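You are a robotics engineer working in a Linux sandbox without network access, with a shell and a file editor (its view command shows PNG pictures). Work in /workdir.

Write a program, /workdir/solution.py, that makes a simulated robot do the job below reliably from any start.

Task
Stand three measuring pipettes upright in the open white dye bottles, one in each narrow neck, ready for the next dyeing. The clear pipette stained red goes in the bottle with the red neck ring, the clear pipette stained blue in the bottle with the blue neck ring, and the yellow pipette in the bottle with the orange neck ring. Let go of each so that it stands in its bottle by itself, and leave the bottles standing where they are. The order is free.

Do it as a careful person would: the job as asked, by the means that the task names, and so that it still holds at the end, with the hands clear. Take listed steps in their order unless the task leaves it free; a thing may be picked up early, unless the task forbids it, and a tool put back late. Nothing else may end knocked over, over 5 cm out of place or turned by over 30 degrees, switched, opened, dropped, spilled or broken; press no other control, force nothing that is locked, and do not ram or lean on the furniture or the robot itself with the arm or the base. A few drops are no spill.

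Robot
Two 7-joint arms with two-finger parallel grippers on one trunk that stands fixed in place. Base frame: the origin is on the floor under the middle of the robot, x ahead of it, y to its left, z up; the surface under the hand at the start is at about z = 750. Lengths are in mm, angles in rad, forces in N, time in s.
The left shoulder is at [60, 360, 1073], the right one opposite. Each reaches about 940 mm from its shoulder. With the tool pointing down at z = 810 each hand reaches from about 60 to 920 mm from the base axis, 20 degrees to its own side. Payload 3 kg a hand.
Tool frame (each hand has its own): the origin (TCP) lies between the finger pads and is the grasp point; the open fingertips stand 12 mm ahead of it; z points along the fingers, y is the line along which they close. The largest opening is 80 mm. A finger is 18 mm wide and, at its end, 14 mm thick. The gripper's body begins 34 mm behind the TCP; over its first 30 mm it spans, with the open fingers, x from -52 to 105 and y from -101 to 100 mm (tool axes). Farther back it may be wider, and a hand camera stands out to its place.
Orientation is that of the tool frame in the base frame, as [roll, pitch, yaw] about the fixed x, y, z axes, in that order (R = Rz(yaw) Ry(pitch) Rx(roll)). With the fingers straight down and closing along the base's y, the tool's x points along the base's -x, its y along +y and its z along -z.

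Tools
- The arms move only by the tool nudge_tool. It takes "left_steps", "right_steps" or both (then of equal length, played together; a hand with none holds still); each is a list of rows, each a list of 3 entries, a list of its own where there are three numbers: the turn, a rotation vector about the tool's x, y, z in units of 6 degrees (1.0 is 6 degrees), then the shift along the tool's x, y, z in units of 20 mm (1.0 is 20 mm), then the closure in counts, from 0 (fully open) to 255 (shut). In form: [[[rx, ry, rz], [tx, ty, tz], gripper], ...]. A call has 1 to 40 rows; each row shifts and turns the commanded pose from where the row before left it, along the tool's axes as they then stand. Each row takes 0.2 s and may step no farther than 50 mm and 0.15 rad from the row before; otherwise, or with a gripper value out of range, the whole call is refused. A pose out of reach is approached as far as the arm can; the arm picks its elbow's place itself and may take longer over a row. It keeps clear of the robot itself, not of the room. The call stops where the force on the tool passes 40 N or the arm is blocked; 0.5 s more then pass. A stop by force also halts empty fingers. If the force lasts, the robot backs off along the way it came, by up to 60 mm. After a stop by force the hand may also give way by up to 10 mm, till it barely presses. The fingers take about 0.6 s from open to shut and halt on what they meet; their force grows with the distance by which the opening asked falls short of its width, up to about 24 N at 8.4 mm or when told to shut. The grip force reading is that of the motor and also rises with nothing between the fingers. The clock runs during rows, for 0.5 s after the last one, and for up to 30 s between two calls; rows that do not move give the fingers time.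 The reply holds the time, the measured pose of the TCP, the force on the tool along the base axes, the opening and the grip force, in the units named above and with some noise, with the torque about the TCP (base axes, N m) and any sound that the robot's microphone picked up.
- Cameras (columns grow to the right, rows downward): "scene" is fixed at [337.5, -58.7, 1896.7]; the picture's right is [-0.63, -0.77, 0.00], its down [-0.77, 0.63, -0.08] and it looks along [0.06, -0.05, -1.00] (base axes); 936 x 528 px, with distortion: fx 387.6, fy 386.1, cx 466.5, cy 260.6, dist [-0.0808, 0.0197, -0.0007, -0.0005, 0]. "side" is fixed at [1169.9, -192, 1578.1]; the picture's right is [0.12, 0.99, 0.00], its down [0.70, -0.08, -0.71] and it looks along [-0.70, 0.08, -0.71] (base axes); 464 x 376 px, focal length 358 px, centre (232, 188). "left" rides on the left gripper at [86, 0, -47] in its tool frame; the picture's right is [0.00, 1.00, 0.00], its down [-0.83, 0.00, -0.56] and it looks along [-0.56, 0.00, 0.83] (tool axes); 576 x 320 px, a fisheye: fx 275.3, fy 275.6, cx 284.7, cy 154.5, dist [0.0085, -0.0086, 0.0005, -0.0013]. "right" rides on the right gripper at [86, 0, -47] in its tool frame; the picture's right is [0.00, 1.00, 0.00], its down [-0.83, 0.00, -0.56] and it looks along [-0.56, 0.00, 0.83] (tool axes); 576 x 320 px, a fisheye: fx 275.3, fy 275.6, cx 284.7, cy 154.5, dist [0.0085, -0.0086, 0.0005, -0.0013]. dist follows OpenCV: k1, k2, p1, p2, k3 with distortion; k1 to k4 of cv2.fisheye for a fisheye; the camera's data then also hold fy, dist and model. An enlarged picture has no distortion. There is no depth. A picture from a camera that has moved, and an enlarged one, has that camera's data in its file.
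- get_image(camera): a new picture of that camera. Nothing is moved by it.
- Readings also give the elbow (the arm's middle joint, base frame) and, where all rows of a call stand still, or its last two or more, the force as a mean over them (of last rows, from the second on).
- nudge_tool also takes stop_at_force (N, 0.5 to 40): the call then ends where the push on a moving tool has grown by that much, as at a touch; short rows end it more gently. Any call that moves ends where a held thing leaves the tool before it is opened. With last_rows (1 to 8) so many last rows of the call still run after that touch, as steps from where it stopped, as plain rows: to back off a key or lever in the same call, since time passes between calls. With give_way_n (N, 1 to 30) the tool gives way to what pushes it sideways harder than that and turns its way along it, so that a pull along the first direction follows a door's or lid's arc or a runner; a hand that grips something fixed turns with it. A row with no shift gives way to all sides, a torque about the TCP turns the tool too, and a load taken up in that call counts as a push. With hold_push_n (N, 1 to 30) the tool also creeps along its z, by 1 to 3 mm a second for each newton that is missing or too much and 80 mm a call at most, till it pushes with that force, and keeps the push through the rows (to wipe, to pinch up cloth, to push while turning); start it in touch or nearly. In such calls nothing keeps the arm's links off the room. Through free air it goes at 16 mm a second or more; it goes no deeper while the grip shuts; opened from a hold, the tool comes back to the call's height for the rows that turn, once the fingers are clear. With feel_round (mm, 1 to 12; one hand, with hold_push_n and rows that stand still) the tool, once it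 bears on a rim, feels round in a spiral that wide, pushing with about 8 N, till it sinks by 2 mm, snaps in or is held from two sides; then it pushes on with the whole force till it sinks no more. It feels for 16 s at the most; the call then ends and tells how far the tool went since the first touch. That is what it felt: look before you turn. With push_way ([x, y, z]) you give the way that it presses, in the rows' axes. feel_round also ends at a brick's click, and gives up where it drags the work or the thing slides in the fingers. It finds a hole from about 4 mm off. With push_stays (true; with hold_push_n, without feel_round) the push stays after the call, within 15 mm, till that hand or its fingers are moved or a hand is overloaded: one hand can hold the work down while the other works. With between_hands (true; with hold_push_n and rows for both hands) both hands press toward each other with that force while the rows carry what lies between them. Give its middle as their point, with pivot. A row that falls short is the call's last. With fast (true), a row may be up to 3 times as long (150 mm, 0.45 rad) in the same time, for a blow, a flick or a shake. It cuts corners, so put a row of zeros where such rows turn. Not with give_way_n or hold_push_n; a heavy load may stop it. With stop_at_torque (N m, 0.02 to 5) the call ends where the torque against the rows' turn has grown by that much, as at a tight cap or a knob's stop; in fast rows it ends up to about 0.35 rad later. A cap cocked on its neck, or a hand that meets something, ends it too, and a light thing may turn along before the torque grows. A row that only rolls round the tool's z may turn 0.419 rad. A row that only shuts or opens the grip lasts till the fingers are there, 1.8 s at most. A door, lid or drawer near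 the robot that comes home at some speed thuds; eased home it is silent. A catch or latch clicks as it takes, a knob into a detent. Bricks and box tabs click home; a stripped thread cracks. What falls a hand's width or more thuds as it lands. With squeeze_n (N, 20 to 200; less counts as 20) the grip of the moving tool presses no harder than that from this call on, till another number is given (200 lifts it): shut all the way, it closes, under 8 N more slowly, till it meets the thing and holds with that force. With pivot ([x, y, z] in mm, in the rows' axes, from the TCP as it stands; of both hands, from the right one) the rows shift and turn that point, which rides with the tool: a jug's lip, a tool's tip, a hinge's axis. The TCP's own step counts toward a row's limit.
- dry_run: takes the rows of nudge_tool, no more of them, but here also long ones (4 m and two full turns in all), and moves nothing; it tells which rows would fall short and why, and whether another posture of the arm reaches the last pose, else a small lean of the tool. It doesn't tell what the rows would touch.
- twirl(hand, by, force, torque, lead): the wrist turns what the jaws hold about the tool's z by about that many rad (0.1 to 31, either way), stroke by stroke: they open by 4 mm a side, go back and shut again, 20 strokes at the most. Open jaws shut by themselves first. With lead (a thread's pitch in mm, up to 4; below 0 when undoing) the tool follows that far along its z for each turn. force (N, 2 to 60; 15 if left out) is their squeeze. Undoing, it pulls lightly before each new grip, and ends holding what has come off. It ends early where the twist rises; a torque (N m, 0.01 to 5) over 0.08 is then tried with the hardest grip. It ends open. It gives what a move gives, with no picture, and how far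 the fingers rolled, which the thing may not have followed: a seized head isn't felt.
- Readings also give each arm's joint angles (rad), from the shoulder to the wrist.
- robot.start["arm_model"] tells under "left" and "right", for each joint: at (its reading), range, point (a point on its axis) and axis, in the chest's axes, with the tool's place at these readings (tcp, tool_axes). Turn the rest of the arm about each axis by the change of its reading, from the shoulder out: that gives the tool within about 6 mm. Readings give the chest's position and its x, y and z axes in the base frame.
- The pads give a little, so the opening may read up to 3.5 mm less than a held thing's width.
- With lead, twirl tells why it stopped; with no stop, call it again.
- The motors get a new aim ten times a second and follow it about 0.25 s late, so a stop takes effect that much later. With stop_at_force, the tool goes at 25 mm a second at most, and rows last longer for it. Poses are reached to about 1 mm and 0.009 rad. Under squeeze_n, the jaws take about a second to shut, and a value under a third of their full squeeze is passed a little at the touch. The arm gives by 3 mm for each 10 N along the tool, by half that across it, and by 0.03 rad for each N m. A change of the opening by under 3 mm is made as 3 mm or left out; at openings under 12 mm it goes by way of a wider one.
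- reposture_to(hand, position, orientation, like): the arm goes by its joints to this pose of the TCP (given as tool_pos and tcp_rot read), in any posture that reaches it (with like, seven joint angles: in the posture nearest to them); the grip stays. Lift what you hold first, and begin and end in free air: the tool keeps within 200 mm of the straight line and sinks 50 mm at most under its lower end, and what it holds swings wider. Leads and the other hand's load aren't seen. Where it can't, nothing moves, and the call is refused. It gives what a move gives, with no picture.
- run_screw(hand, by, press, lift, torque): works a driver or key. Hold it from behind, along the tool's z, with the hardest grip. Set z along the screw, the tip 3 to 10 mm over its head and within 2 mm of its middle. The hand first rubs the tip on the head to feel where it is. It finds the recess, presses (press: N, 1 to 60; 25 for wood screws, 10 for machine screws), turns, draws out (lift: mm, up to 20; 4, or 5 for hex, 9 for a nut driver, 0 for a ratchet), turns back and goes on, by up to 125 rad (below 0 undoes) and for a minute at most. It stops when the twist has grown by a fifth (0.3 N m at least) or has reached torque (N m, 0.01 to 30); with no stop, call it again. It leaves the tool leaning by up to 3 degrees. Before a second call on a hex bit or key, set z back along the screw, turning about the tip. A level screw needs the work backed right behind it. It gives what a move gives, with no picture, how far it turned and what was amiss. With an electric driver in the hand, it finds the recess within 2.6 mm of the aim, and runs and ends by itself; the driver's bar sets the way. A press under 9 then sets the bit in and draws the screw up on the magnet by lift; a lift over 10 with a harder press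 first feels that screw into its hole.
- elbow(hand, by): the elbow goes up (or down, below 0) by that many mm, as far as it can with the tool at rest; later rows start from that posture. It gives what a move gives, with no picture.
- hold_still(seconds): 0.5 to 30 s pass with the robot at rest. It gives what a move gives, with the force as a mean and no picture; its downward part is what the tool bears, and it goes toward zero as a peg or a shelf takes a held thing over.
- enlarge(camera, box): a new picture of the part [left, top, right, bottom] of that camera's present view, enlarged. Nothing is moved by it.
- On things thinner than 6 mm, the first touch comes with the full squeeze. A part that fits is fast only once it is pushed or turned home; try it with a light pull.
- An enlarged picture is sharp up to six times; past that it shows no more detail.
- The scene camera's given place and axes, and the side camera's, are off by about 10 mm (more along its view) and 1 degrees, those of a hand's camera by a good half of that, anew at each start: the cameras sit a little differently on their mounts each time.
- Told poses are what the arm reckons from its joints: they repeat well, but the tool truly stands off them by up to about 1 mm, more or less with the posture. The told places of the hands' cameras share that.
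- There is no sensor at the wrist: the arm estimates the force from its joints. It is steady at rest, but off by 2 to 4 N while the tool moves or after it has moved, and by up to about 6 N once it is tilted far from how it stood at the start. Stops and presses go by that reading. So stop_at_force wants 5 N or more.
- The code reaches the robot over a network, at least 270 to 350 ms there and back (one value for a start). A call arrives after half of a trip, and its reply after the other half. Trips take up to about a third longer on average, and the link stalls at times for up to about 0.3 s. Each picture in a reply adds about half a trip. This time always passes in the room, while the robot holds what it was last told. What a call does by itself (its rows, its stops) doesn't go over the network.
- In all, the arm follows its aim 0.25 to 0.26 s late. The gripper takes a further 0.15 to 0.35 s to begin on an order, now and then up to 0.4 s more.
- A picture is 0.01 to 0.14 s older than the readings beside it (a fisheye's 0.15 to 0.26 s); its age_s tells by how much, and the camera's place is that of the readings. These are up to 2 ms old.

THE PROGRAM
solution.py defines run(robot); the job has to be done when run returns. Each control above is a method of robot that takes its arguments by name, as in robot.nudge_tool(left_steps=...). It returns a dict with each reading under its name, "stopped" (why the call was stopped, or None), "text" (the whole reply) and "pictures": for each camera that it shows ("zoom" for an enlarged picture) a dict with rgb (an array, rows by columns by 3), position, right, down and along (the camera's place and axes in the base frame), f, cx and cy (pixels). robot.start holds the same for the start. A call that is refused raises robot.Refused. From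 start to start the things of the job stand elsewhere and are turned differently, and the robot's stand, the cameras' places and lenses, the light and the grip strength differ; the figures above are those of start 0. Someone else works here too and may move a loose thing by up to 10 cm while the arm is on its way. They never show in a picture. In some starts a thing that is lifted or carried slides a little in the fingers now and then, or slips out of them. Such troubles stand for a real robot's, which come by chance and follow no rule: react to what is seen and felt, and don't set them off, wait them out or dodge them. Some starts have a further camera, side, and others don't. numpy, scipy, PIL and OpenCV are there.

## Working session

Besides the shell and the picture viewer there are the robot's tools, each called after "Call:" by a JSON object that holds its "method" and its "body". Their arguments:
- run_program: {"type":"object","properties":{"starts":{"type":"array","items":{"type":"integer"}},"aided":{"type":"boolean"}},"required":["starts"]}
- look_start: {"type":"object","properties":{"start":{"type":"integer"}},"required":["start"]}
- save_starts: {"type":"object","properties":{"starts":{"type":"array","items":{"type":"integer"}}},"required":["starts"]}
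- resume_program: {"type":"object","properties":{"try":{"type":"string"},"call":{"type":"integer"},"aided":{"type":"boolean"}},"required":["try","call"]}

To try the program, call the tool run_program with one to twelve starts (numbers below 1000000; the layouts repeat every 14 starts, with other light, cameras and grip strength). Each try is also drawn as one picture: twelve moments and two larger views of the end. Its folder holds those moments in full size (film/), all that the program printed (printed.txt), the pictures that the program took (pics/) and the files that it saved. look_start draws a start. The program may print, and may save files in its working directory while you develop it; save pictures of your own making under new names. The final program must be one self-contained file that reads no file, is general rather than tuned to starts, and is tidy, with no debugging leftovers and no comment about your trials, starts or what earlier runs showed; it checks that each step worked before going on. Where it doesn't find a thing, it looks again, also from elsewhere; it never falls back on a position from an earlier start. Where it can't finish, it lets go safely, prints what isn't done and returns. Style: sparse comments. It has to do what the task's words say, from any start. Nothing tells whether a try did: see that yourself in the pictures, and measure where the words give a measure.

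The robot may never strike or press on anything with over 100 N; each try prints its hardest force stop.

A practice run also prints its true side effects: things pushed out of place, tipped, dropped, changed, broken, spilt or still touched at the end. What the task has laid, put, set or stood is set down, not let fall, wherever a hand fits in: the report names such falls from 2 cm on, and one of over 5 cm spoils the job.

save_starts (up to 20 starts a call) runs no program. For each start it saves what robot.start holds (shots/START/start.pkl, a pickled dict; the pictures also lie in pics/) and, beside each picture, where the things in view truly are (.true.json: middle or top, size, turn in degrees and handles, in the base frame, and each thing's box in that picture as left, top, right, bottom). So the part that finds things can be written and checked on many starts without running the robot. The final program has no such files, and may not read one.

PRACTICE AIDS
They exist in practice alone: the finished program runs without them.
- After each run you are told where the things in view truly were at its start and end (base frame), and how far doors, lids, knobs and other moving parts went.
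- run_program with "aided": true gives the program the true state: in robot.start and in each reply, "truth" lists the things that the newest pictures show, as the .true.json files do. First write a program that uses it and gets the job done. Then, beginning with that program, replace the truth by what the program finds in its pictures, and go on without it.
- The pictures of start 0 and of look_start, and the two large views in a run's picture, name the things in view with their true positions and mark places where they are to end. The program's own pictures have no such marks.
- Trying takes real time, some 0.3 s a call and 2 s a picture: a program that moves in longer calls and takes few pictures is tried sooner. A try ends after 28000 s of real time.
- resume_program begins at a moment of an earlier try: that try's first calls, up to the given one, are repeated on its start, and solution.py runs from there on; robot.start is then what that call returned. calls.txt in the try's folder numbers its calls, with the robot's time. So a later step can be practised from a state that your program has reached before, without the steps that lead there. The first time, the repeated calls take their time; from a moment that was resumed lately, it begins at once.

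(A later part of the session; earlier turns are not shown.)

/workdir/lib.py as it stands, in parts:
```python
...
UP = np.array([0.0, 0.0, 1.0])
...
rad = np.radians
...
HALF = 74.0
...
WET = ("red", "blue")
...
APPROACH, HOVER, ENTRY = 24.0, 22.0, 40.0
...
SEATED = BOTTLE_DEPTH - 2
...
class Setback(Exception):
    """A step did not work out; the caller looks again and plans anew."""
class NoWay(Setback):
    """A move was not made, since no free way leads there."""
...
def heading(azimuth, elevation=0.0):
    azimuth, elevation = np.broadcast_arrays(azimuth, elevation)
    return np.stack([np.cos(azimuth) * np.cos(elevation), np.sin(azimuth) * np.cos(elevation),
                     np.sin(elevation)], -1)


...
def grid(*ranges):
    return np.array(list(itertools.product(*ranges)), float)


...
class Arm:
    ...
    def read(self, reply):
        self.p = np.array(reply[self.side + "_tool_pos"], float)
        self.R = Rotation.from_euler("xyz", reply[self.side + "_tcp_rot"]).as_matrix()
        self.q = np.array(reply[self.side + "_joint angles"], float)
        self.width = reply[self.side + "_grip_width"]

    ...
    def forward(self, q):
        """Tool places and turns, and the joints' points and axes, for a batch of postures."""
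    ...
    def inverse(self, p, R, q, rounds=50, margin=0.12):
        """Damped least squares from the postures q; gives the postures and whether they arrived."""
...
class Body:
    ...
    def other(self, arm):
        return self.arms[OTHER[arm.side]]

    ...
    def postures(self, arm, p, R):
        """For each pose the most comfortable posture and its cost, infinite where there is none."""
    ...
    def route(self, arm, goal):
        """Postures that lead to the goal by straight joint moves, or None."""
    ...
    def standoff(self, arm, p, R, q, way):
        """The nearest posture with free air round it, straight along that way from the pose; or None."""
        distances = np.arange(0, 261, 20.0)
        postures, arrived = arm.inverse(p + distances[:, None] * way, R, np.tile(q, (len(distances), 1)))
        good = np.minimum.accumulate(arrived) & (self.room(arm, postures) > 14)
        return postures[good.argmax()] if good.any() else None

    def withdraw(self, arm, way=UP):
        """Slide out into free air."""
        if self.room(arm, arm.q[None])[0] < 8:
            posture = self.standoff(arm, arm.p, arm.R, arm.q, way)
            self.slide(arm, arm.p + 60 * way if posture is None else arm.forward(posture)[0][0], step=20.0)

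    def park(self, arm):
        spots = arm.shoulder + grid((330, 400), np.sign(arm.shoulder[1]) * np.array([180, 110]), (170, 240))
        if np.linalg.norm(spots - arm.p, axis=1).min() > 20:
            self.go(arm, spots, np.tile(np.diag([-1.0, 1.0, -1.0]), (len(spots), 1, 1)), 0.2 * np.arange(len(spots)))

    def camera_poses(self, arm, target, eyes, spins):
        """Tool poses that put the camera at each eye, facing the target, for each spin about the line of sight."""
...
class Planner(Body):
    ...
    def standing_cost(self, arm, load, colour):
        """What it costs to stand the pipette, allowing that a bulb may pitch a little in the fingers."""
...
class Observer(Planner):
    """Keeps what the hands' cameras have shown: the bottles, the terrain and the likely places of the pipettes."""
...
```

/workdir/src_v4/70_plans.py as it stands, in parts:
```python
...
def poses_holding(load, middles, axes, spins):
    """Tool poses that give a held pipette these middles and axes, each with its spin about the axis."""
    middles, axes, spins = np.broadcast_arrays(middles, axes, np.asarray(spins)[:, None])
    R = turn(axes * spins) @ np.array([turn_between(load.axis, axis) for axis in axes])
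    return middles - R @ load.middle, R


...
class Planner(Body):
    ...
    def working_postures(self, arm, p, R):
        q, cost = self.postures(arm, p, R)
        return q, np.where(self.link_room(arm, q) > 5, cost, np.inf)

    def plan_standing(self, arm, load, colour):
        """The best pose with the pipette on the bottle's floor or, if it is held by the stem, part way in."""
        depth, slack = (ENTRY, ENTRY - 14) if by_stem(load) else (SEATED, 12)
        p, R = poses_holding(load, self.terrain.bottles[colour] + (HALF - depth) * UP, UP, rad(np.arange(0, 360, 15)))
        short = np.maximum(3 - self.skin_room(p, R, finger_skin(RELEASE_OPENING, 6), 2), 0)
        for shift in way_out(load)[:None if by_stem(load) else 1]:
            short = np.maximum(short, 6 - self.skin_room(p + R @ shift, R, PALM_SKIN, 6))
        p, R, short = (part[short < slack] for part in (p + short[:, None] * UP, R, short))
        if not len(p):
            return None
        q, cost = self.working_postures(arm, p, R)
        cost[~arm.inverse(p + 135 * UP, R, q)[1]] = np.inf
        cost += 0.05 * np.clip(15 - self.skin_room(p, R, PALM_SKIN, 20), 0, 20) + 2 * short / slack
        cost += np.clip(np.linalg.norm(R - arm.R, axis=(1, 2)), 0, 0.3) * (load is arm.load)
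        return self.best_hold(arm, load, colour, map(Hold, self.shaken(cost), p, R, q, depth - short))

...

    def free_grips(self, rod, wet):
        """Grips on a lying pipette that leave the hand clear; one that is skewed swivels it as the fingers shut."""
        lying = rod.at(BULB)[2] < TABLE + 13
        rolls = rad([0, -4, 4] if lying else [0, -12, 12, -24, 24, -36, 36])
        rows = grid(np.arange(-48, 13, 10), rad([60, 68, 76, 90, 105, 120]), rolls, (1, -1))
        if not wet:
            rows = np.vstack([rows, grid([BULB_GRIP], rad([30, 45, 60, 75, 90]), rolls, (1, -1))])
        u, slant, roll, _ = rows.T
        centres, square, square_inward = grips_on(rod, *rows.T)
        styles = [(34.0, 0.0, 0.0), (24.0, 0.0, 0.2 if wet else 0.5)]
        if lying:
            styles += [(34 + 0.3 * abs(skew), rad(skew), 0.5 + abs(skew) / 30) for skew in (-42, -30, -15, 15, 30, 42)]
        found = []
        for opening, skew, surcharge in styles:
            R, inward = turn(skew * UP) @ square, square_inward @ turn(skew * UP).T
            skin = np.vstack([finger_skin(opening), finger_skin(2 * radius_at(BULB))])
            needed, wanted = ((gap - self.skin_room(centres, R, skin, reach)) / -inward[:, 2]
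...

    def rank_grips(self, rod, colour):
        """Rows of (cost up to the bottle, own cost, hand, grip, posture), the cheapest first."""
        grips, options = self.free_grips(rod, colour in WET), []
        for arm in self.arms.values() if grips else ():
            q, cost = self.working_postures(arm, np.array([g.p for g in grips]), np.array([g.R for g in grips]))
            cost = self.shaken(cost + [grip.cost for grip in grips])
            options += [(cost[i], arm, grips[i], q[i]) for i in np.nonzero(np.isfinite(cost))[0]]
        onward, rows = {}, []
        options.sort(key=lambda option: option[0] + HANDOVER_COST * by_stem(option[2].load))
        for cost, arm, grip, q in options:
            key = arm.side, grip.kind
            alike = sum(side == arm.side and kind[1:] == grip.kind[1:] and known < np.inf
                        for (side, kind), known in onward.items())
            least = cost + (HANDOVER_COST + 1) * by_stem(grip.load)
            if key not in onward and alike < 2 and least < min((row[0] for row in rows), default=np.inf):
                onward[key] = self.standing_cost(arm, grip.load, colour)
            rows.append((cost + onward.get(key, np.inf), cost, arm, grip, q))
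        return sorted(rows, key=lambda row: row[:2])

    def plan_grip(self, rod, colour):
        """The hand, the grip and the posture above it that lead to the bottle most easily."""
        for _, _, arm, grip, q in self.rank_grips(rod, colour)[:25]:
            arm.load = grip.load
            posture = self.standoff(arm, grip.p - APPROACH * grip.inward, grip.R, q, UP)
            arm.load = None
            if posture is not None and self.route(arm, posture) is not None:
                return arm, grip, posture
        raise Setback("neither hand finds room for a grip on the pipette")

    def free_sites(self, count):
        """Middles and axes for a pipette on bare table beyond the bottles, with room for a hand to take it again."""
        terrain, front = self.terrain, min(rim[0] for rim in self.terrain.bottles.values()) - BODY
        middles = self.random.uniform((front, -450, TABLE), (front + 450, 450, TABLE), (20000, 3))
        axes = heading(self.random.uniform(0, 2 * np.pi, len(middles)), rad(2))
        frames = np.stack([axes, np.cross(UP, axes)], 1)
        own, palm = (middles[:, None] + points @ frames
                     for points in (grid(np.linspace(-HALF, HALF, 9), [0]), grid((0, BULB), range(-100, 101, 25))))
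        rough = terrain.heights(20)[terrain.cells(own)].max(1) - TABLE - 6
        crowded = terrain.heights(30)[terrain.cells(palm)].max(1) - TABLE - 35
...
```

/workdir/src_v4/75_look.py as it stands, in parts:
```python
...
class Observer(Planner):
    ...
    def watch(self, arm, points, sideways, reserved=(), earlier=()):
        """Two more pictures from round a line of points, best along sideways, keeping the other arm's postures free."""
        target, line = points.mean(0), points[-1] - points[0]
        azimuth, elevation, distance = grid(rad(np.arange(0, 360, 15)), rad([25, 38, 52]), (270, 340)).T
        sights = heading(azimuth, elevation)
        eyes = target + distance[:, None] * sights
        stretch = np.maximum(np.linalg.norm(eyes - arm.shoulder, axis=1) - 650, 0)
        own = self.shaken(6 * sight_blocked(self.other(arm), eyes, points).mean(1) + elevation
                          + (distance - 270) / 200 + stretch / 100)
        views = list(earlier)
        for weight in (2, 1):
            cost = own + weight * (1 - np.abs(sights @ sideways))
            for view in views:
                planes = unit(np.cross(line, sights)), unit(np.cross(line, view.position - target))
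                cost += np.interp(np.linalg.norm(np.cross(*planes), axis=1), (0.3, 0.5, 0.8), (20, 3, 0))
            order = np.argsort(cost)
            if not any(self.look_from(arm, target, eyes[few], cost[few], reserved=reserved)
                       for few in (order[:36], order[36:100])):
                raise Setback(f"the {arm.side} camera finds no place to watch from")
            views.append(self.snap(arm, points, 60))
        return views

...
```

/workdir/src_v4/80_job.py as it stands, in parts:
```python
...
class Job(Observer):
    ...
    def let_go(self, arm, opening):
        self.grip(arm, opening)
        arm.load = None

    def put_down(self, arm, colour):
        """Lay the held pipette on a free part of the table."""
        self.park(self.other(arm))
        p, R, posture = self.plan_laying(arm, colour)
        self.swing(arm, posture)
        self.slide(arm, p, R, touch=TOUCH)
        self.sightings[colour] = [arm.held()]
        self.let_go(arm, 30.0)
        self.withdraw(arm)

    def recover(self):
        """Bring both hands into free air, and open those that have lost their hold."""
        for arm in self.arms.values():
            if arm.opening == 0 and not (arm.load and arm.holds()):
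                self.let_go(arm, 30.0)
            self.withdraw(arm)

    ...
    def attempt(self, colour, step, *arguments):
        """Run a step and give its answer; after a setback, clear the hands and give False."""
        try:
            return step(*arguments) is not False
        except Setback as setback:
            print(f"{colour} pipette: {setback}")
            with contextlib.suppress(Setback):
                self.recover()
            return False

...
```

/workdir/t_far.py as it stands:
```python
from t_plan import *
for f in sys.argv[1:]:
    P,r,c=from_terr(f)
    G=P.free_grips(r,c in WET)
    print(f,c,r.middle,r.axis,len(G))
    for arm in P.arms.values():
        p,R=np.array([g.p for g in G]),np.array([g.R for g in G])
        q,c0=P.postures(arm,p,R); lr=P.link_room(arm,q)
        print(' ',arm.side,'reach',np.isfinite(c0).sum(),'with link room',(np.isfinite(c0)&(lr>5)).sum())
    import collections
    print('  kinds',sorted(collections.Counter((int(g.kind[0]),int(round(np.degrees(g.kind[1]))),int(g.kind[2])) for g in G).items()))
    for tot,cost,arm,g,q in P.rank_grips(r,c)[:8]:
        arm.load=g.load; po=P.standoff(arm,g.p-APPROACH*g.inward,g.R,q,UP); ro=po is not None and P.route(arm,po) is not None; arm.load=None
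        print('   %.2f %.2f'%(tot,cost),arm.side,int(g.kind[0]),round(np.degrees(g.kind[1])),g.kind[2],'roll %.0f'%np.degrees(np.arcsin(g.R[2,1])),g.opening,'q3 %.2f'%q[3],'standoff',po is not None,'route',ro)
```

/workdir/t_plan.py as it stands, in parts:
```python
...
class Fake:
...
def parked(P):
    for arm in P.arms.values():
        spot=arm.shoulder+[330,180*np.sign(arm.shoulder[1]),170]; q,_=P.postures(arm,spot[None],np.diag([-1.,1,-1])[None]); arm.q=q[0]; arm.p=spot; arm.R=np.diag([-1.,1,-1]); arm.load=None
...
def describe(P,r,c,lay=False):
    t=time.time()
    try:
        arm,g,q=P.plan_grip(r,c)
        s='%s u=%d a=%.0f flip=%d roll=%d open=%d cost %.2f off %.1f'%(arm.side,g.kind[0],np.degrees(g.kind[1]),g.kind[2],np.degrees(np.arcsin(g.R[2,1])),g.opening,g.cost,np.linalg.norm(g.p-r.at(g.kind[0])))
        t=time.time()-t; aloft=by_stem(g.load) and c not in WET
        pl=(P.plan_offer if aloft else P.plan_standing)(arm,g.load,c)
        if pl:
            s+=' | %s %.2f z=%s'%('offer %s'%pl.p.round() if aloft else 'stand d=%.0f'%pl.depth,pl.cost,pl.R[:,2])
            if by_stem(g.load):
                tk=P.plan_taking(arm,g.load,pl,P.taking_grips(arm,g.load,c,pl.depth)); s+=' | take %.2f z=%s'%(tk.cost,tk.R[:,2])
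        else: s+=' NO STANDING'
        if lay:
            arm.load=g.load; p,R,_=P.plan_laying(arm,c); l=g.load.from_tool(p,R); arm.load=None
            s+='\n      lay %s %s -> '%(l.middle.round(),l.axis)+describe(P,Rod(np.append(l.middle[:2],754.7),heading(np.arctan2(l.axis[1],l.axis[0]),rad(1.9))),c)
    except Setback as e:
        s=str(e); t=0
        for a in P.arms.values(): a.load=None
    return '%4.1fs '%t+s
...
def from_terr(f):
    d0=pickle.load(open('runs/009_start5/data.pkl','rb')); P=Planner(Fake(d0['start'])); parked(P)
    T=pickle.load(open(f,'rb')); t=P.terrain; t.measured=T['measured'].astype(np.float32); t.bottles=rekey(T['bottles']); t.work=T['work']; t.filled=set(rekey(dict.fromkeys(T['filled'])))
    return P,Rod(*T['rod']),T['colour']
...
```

```bash
cd /workdir; export OMP_NUM_THREADS=1 OPENBLAS_NUM_THREADS=1; python - <<'E'
def sub(f,a,b):
    s=open(f).read(); assert s.count(a)==1,(f,a,s.count(a)); open(f,'w').write(s.replace(a,b))
P='src/70_plans.py'
sub(P,'def free_grips(self, rod, wet):','def free_grips(self, rod, wet, offset):')
sub(P,'''        u, slant, roll, _ = rows.T
        centres, square''','''        rows += offset
        u, slant, roll, _ = rows.T
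        centres, square''')
sub(P,'''    def rank_grips(self, rod, colour):''','''    def rank_grips(self, rod, colour, offset=0.0):''')
sub(P,'''self.free_grips(rod, colour in WET), []''','''self.free_grips(rod, colour in WET, offset), []''')
sub(P,'''            q, cost = self.working_postures(arm, np.array([g.p for g in grips]), np.array([g.R for g in grips]))
''','''            p, R, inward = (np.array(part) for part in zip(*((g.p, g.R, g.inward) for g in grips)))
            q, cost = self.working_postures(arm, p, R)
            cost[~arm.inverse(p - APPROACH * inward, R, q, rounds=20)[1]] = np.inf
''')
sub(P,'''        """The hand, the grip and the posture above it that lead to the bottle most easily."""
        for _, _, arm, grip, q in self.rank_grips(rod, colour)[:25]:
            arm.load = grip.load
            posture = self.standoff(arm, grip.p - APPROACH * grip.inward, grip.R, q, UP)
            arm.load = None
            if posture is not None and self.route(arm, posture) is not None:
                return arm, grip, posture
        raise Setback("neither hand finds room for a grip on the pipette")
''','''        """The hand, the grip and the posture above it that lead to the bottle most easily.

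        If no sampled grip leads there, those between the samples are tried; failing that, any grip will do."""
        makeshifts = []
        for offset in grid(rad([0, 6]), rad([0, -4]), (0, 5)):
            for cost, _, arm, grip, q in self.rank_grips(rod, colour, np.append(offset[::-1], 0))[:25]:
                arm.load = grip.load
                posture = self.standoff(arm, grip.p - APPROACH * grip.inward, grip.R, q, UP)
                arm.load = None
                if posture is not None and self.route(arm, posture) is not None:
                    if cost < np.inf:
                        return arm, grip, posture
                    makeshifts.append((arm, grip, posture))
                    break
        if not makeshifts:
            raise Setback("neither hand finds room for a grip on the pipette")
        return makeshifts[0]
''')
E
python t_plan.py runs/026_start318/terr_082.pkl runs/026_start321/terr_080.pkl runs/026_start318/terr_097.pkl runs/026_start309/terr_082.pkl | cut -c1-200
cat > t_watch.py <<'E'
from t_plan import *
def put(arm,q): 
    p,R=arm.forward(q)[:2]; arm.q=np.array(q); arm.p=p[0]; arm.R=R[0]
P,r,c=from_terr(sys.argv[1]); O=Observer(Fake(P.robot.start)); O.terrain=P.terrain; parked(O); P=O
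arm,g,q=P.plan_grip(r,c); put(arm,q); arm.load=g.load; arm.width=6; other=P.other(arm); rim=P.terrain.bottles[c]
print(arm.side,g.kind)
p,R=poses_holding(g.load,rim+(HALF-SEATED)*UP,UP,rad(np.arange(0,360,15)))
Q,cost=P.working_postures(arm,p,R); print('chosen',P.plan_standing(arm,g.load,c).R[:,2])
az,el,d=grid(rad(np.arange(0,360,15)),rad([25,38,52]),(270,340)).T; target=rim+37*UP; eyes=target+d[:,None]*heading(az,el)
wp,wR=P.camera_poses(other,target,eyes,rad(np.arange(0,360,30))); wq,wc=P.postures(other,wp,wR); ok=np.isfinite(wc); wq=wq[ok]; waz=np.repeat(az,12)[ok]
for i in np.nonzero(np.isfinite(cost))[0]:
    hq,a=arm.inverse((p[i]+132*UP)[None],R[i][None],Q[i][None]); put(arm,hq[0])
    room=np.minimum(P.room(other,wq,hq[0]),P.room(other,wq,Q[i]))
    good=np.nonzero(room>=10)[0]; rt=[P.route(other,wq[j]) is not None for j in good[::max(len(good)//4,1)][:4]]
    print(R[i][:,2],'cost %.2f'%cost[i],'q',Q[i].round(1),'watchers',len(good),'azimuths',len(set(waz[good])),rt)
E
python t_watch.py runs/026_start308/terr_034.pkl
```

```text
026_start318/terr_082.pkl red  1.0s right u=-13 a=60 flip=1 roll=-10 open=24 cost 2.65 off 12.1 | stand d=40 2.68 z=[-0.61  0.61 -0.5 ] | take 2.11 z=[ 0. -0. -1.]
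026_start321/terr_080.pkl red  2.0s right u=-13 a=60 flip=1 roll=-10 open=24 cost 2.80 off 11.7 | stand d=40 2.88 z=[-0.61  0.61 -0.5 ] | take 2.31 z=[ 0. -0. -1.]
026_start318/terr_097.pkl red  1.5s right u=-18 a=60 flip=1 roll=-10 open=24 cost 2.48 off 10.2 | stand d=39 2.65 z=[-0.61  0.61 -0.5 ] | take 2.02 z=[ 0. -0. -1.]
026_start309/terr_082.pkl red  0.7s right u=-18 a=60 flip=1 roll=-10 open=24 cost 2.59 off 10.5 | stand d=39 2.63 z=[-0.61  0.61 -0.5 ] | take 2.00 z=[ 0. -0. -1.]
right (np.float64(56.0), np.float64(1.3089969389957472), np.float64(-1.0))
chosen [ 0.68 -0.68 -0.26]
[-0.97 -0.   -0.26] cost 0.54 q [ 0.7  0.9 -0.   1.5  0.7  2.   0.5] watchers 261 azimuths 15 [True, True, True, True]
[-0.93 -0.25 -0.26] cost 0.55 q [ 0.8  1.  -0.   1.2  0.6  2.2  0.4] watchers 182 azimuths 13 [True, True, True, True]
[-0.84 -0.48 -0.26] cost 0.63 q [0.7 1.1 0.2 1.  0.3 2.3 0.4] watchers 133 azimuths 11 [True, True, True, True]
[-0.68 -0.68 -0.26] cost 1.13 q [0.8 1.2 0.2 0.7 0.1 2.5 0.2] watchers 65 azimuths 10 [True, True, True, True]
[-0.48 -0.84 -0.26] cost 1.26 q [ 1.   1.3 -0.1  0.7 -0.   2.5 -0.1] watchers 38 azimuths 10 [True, True, True, True]
[-0.25 -0.93 -0.26] cost 0.67 q [ 1.2  1.2 -0.3  0.9 -0.2  2.3 -0.4] watchers 51 azimuths 11 [True, True, True, True]
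[-0.   -0.97 -0.26] cost 0.52 q [ 1.3  1.  -0.2  1.2 -0.4  2.1 -0.5] watchers 95 azimuths 13 [True, True, True, True]
[ 0.25 -0.93 -0.26] cost 0.50 q [ 1.4  0.9 -0.2  1.4 -0.6  1.9 -0.6] watchers 129 azimuths 13 [True, True, True, True]
[ 0.48 -0.84 -0.26] cost 0.49 q [ 1.4  0.8 -0.2  1.7 -0.7  1.8 -0.6] watchers 167 azimuths 15 [False, False, False, False]
[ 0.68 -0.68 -0.26] cost 0.49 q [ 1.5  0.7 -0.2  1.9 -0.9  1.6 -0.6] watchers 221 azimuths 16 [True, True, True, True]
[ 0.84 -0.48 -0.26] cost 0.51 q [ 1.5  0.6 -0.2  2.1 -1.1  1.4 -0.6] watchers 259 azimuths 16 [False, False, False, False]
[ 0.93 -0.25 -0.26] cost 0.55 q [ 1.6  0.5 -0.3  2.2 -1.4  1.2 -0.5] watchers 507 azimuths 18 [True, True, True, True]
[ 0.97 -0.   -0.26] cost 0.68 q [ 1.4  0.4 -0.2  2.4 -1.7  1.2 -0.4] watchers 542 azimuths 18 [True, True, True, True]
[ 0.93  0.25 -0.26] cost 0.84 q [ 1.4  0.3 -0.2  2.5 -2.1  1.1 -0.3] watchers 565 azimuths 18 [True, True, True, True]
[ 0.84  0.48 -0.26] cost 1.14 q [ 1.2  0.2 -0.1  2.6 -2.5  1.  -0.2] watchers 569 azimuths 18 [True, True, True, True]
[ 0.25  0.93 -0.26] cost 1.48 q [0.7 0.2 0.1 2.6 2.6 1.  0.2] watchers 546 azimuths 18 [True, True, True, True]
[ 0.    0.97 -0.26] cost 0.92 q [ 0.8  0.3 -0.1  2.5  2.2  1.1  0.3] watchers 537 azimuths 19 [True, True, True, True]
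[-0.25  0.93 -0.26] cost 0.76 q [ 0.8  0.3 -0.2  2.4  1.8  1.2  0.4] watchers 524 azimuths 19 [True, True, True, True]
[-0.48  0.84 -0.26] cost 0.65 q [ 0.8  0.4 -0.2  2.3  1.6  1.4  0.5] watchers 488 azimuths 18 [True, True, True, True]
[-0.68  0.68 -0.26] cost 0.58 q [0.5 0.5 0.  2.1 1.2 1.4 0.5] watchers 466 azimuths 18 [True, True, True, True]
[-0.84  0.48 -0.26] cost 0.54 q [0.6 0.6 0.  1.9 1.  1.6 0.5] watchers 407 azimuths 17 [True, True, True, True]
[-0.93  0.25 -0.26] cost 0.53 q [ 0.6  0.7 -0.   1.7  0.9  1.8  0.5] watchers 334 azimuths 17 [True, True, True, True]
```

```bash
cd /workdir; export OMP_NUM_THREADS=1 OPENBLAS_NUM_THREADS=1; python - <<'E'
def sub(f,a,b):
    s=open(f).read(); assert s.count(a)==1,(f,a,s.count(a)); open(f,'w').write(s.replace(a,b))
P='src/70_plans.py'
sub(P,'''        cost += np.clip(np.linalg.norm(R - arm.R, axis=(1, 2)), 0, 0.3) * (load is arm.load)
''','''        crowding = 450 - np.linalg.norm((p - 200 * R[:, :, 2] - self.other(arm).shoulder)[:, :2], axis=1)
        cost += np.maximum(crowding, 0) / 200
        cost += np.clip(np.linalg.norm(R - arm.R, axis=(1, 2)), 0, 0.3) * (load is arm.load)
''')
sub(P,'''        for offset in grid(rad([0, 6]), rad([0, -4]), (0, 5)):
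            for cost, _, arm, grip, q in self.rank_grips(rod, colour, np.append(offset[::-1], 0))[:25]:
''','''        for roll, slant, u in grid(rad([0, 6]), rad([0, -4]), (0, 5)):
            for cost, _, arm, grip, q in self.rank_grips(rod, colour, (u, slant, roll, 0))[:25]:
''')
sub('src/75_look.py','''raise Setback(f"the {arm.side} camera finds no place to watch from")''','''raise NoWay(f"the {arm.side} camera finds no place to watch from")''')
J='src/80_job.py'
sub(J,'''    def recover(self):
        """Bring both hands into free air, and open those that have lost their hold."""
''','''    def recover(self, setback):
        """Open the hands that have lost their hold and bring both into free air; where a way was barred, park them."""
''')
sub(J,'''                self.let_go(arm, 30.0)
            self.withdraw(arm)

''','''                self.let_go(arm, 30.0)
            self.withdraw(arm)
        if isinstance(setback, NoWay):
            for arm in self.arms.values():
                self.park(arm)

''')
sub(J,'self.recover()','self.recover(setback)')
E
python t_watch.py runs/026_start308/terr_034.pkl | head -2; python t_plan.py runs/020_start10[0-7]/terr_*.pkl runs/026_start3{08,10,19}/terr_*.pkl | cut -c1-175
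```

```text
right (np.float64(56.0), np.float64(1.3089969389957472), np.float64(-1.0))
chosen [-0.93 -0.25 -0.26]
020_start100/terr_035.pkl yellow  2.4s left u=-28 a=120 flip=-1 roll=0 open=34 cost 2.26 off 12.0 | offer [459.  21. 990.] 1.67 z=[-0.64 -0.76  0.14] | take 1.10 z=[ 0.43 -0.0
020_start100/terr_089.pkl red  5.7s right u=-8 a=76 flip=1 roll=-10 open=24 cost 2.08 off 8.6 | stand d=40 1.34 z=[-0.84  0.49 -0.24] | take 0.76 z=[-0. -0. -1.]
020_start100/terr_140.pkl blue  6.5s right u=-18 a=76 flip=1 roll=-23 open=24 cost 0.76 off 5.0 | stand d=34 2.34 z=[-0.69  0.69 -0.24] | take 0.98 z=[ 0. -0. -1.]
020_start100/terr_164.pkl blue  6.7s right u=-18 a=76 flip=1 roll=-23 open=24 cost 0.46 off 5.0 | stand d=34 2.34 z=[-0.69  0.69 -0.24] | take 0.98 z=[-0.  0. -1.]
020_start101/terr_034.pkl yellow  2.7s right u=-38 a=120 flip=-1 roll=0 open=38 cost 2.80 off 12.1 | offer [457. -37. 996.] 1.41 z=[-0.48  0.82 -0.31] | take 0.89 z=[-0.54 -0.
020_start101/terr_050.pkl yellow  2.7s right u=-38 a=120 flip=-1 roll=0 open=38 cost 2.81 off 12.1 | offer [457. -37. 996.] 1.41 z=[-0.48  0.82 -0.31] | take 0.89 z=[-0.54 -0.
020_start101/terr_108.pkl red  2.8s right u=-18 a=68 flip=1 roll=0 open=24 cost 0.41 off 5.0 | stand d=40 1.99 z=[-0.66  0.66 -0.37] | take 1.38 z=[-0.  0. -1.]
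020_start101/terr_159.pkl blue  7.1s right u=-28 a=68 flip=1 roll=-23 open=34 cost 0.39 off 5.0 | stand d=30 2.97 z=[-0.8   0.46 -0.37] | take 1.46 z=[ 0. -0. -1.]
020_start102/terr_034.pkl yellow  0.8s left u=56 a=75 flip=1 roll=-3 open=38 cost 2.90 off 9.7 | stand d=110 0.78 z=[-0.93  0.25 -0.26]
020_start102/terr_086.pkl red  5.8s right u=-8 a=76 flip=1 roll=-10 open=24 cost 2.06 off 7.3 | stand d=40 1.34 z=[-0.84  0.49 -0.24] | take 0.76 z=[-0. -0. -1.]
020_start102/terr_137.pkl blue  6.5s right u=-18 a=76 flip=1 roll=-23 open=24 cost 0.74 off 5.0 | stand d=34 2.33 z=[-0.69  0.69 -0.24] | take 0.98 z=[ 0.  0. -1.]
020_start102/terr_178.pkl blue  5.2s right u=2 a=76 flip=1 roll=0 open=34 cost 2.38 off 9.3 | stand d=40 1.40 z=[-0.69  0.69 -0.24] | take 0.87 z=[ 0.  0. -1.]
020_start103/terr_034.pkl yellow  0.9s left u=56 a=90 flip=1 roll=0 open=34 cost 1.32 off 6.0 | stand d=110 1.48 z=[-1.  0. -0.]
020_start103/terr_084.pkl red  4.9s right u=-18 a=76 flip=1 roll=10 open=24 cost 0.55 off 4.5 | stand d=40 1.47 z=[-0.84  0.49 -0.24] | take 0.92 z=[-0. -0. -1.]
020_start103/terr_136.pkl blue  7.7s right u=-18 a=76 flip=1 roll=0 open=34 cost 0.00 off 4.8 | stand d=34 2.95 z=[-0.84  0.49 -0.24] | take 1.64 z=[-0.  0. -1.]
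020_start104/terr_035.pkl yellow  2.7s right u=56 a=75 flip=1 roll=-3 open=43 cost 4.01 off 9.9 | stand d=110 1.02 z=[-0.84  0.48 -0.26]
020_start104/terr_075.pkl red  8.5s right u=-18 a=68 flip=1 roll=-10 open=24 cost 2.27 off 9.1 | stand d=40 1.72 z=[-0.66  0.66 -0.37] | take 1.10 z=[ 0. -0. -1.]
020_start104/terr_125.pkl blue  5.2s right u=-28 a=68 flip=1 roll=-23 open=34 cost 0.39 off 5.0 | stand d=30 2.54 z=[-0.24  0.9  -0.37] | take 0.90 z=[-0.  0. -1.]
020_start105/terr_034.pkl yellow  1.6s left u=56 a=75 flip=-1 roll=0 open=34 cost 1.90 off 7.5 | stand d=110 0.30 z=[-0.93 -0.25 -0.26]
020_start105/terr_083.pkl red  5.0s right u=-8 a=76 flip=1 roll=-11 open=24 cost 1.69 off 5.3 | stand d=40 1.37 z=[-0.84  0.49 -0.24] | take 0.79 z=[-0.  0. -1.]
020_start105/terr_133.pkl blue  6.2s right u=-18 a=76 flip=1 roll=-11 open=34 cost 0.19 off 5.0 | stand d=33 2.28 z=[-0.69  0.69 -0.24] | take 0.98 z=[ 0. -0. -1.]
020_start106/terr_035.pkl yellow 34.6s right u=-38 a=68 flip=1 roll=0 open=34 cost 1.75 off 11.4 | offer [447. -37. 997.] 1.04 z=[ 0.24  0.21 -0.95] | take 0.76 z=[-0.62 -0.53
020_start106/terr_093.pkl red  6.9s right u=-18 a=76 flip=1 roll=0 open=24 cost 0.57 off 5.0 | stand d=40 1.42 z=[-0.84  0.49 -0.24] | take 0.84 z=[-0. -0. -1.]
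020_start106/terr_143.pkl blue  6.2s right u=-18 a=76 flip=1 roll=0 open=34 cost 0.00 off 0.1 | stand d=35 2.55 z=[-0.69  0.69 -0.24] | take 1.35 z=[-0.  0. -1.]
020_start107/terr_035.pkl yellow  0.8s left u=56 a=75 flip=1 roll=0 open=38 cost 2.97 off 7.8 | stand d=110 0.76 z=[-0.93  0.25 -0.26]
020_start107/terr_099.pkl red  3.9s right u=-18 a=76 flip=1 roll=0 open=24 cost 0.20 off 4.4 | stand d=40 1.44 z=[-0.84  0.49 -0.24] | take 0.86 z=[ 0. -0. -1.]
020_start107/terr_151.pkl blue  7.0s right u=-18 a=76 flip=1 roll=0 open=34 cost 0.00 off 2.7 | stand d=34 2.52 z=[-0.69  0.69 -0.24] | take 1.12 z=[-0.  0. -1.]
026_start308/terr_034.pkl yellow  1.3s right u=56 a=75 flip=-1 roll=0 open=34 cost 0.85 off 7.3 | stand d=110 0.49 z=[-0.93 -0.25 -0.26]
026_start308/terr_078.pkl red  4.7s right u=-18 a=76 flip=1 roll=0 open=24 cost 0.83 off 5.3 | stand d=40 1.51 z=[-0.69  0.69 -0.24] | take 0.98 z=[-0.  0. -1.]
026_start308/terr_127.pkl blue  8.1s right u=-18 a=76 flip=1 roll=0 open=34 cost 0.06 off 5.0 | stand d=33 2.92 z=[-0.84  0.49 -0.24] | take 1.74 z=[ 0.32 -0.56 -0.77]
026_start308/terr_200.pkl yellow  1.8s left u=56 a=60 flip=1 roll=0 open=34 cost 0.98 off 8.8 | stand d=110 0.58 z=[-0.84 -0.22 -0.5 ]
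026_start310/terr_034.pkl yellow  5.7s left u=-28 a=120 flip=-1 roll=0 open=34 cost 2.15 off 11.6 | offer [459.  21. 990.] 1.67 z=[-0.64 -0.76  0.14] | take 1.09 z=[ 0.43 -0.0
026_start310/terr_089.pkl red  4.0s right u=-18 a=76 flip=1 roll=-11 open=24 cost 1.87 off 9.5 | stand d=40 1.34 z=[-0.84  0.49 -0.24] | take 0.76 z=[-0. -0. -1.]
026_start310/terr_139.pkl blue  5.6s right u=-18 a=76 flip=1 roll=-11 open=24 cost 0.27 off 5.0 | stand d=35 2.18 z=[-0.69  0.69 -0.24] | take 0.98 z=[-0.  0. -1.]
026_start319/terr_034.pkl yellow  0.9s left u=56 a=60 flip=1 roll=0 open=38 cost 2.41 off 8.5 | stand d=110 0.38 z=[-0.84  0.22 -0.5 ]
026_start319/terr_075.pkl red  4.8s right u=-18 a=76 flip=1 roll=0 open=24 cost 0.20 off 4.0 | stand d=40 1.46 z=[-0.84  0.49 -0.24] | take 0.88 z=[-0.  0. -1.]
026_start319/terr_125.pkl blue  7.6s right u=-18 a=90 flip=-1 roll=0 open=34 cost 0.00 off 1.7 | stand d=40 2.84 z=[-0.71  0.71 -0.  ] | take 1.38 z=[ 0.62 -0.17 -0.77]
```

```bash
cd /workdir; export OMP_NUM_THREADS=1 OPENBLAS_NUM_THREADS=1; grep -h "plan_grip\|hover" runs/020_start104/notes.txt | head -3 | cut -c1-150; sed -i 's/P.free_grips(r,c in WET)/P.free_grips(r,c in WET,0)/' t_far.py; python t_far.py runs/020_start104/terr_035.pkl | cut -c1-250; python - <<'E'
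from t_plan import *
P,r,c=from_terr('runs/020_start104/terr_035.pkl'); arm=P.arms['left']
for g in P.free_grips(r,False,0):
    if g.kind[0]==56:
        q,cost=P.working_postures(arm,g.p[None],g.R[None])
        if np.isfinite(cost[0]): print(round(np.degrees(g.kind[1])),g.kind[2],g.opening,'%.2f %.2f'%(g.cost,cost[0]),arm.inverse((g.p-APPROACH*g.inward)[None],g.R[None],q,rounds=20)[1],'%.2f'%P.standing_cost(arm,g.load,c))
E
```

```text
[ 36  120s] plan_grip 3s right u=56 a=75 flip=1 roll=-4 open=43 cost 3.54 [343.5 212.9 766.8] 1.06 m=[364.3 160.8 755. ] a=[-0.358, 0.933, 0.032]
[ 50  154s] hover right 0s cost 1.21 depth 110.0 z [-0.84, 0.48, -0.26]
[ 77  232s] plan_grip 8s right u=-8 a=68 flip=1 roll=-11 open=24 cost 1.87 [765.7  43.1 807.8] 0.94 m=[756.5  50.1 801.7] a=[-0.823, 0.406, 0.397]
runs/020_start104/terr_035.pkl yellow [364.26 160.84 755.  ] [-0.36  0.93  0.03] 44
  left reach 41 with link room 40
  right reach 44 with link room 42
  kinds [((-48, 60, 1), 1), ((-48, 68, -1), 1), ((-48, 68, 1), 1), ((-48, 105, -1), 1), ((-48, 105, 1), 1), ((-38, 60, 1), 2), ((-38, 68, -1), 1), ((-38, 68, 1), 1), ((-38, 76, -1), 1), ((-38, 76, 1), 1), ((-38, 105, -1), 1), ((-38, 105, 1), 1), ((-2
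   5.43 4.37 right 56 75 1.0 roll -4 43.0 q3 1.64 standoff True route True
   5.58 4.41 left 56 90 -1.0 roll 0 38.5 q3 2.90 standoff True route True
   5.66 4.62 right 56 75 -1.0 roll 4 43.0 q3 1.63 standoff True route True
   5.87 5.29 left 56 75 -1.0 roll 4 43.0 q3 2.73 standoff False route False
   5.99 5.15 left 56 75 1.0 roll -4 43.0 q3 2.73 standoff False route False
   6.31 2.38 right 12 76 1.0 roll -4 34.0 q3 1.87 standoff True route True
   6.75 2.81 right 12 76 1.0 roll -4 24.0 q3 1.87 standoff True route True
   7.07 3.13 right 12 76 1.0 roll 4 34.0 q3 1.78 standoff True route True
75 1.0 43.0 4.01 1.13 [ True] 0.85
75 -1.0 43.0 4.01 1.28 [ True] 0.58
90 1.0 38.5 3.00 2.69 [ True] 1.34
90 -1.0 38.5 3.00 1.41 [ True] 1.16
```

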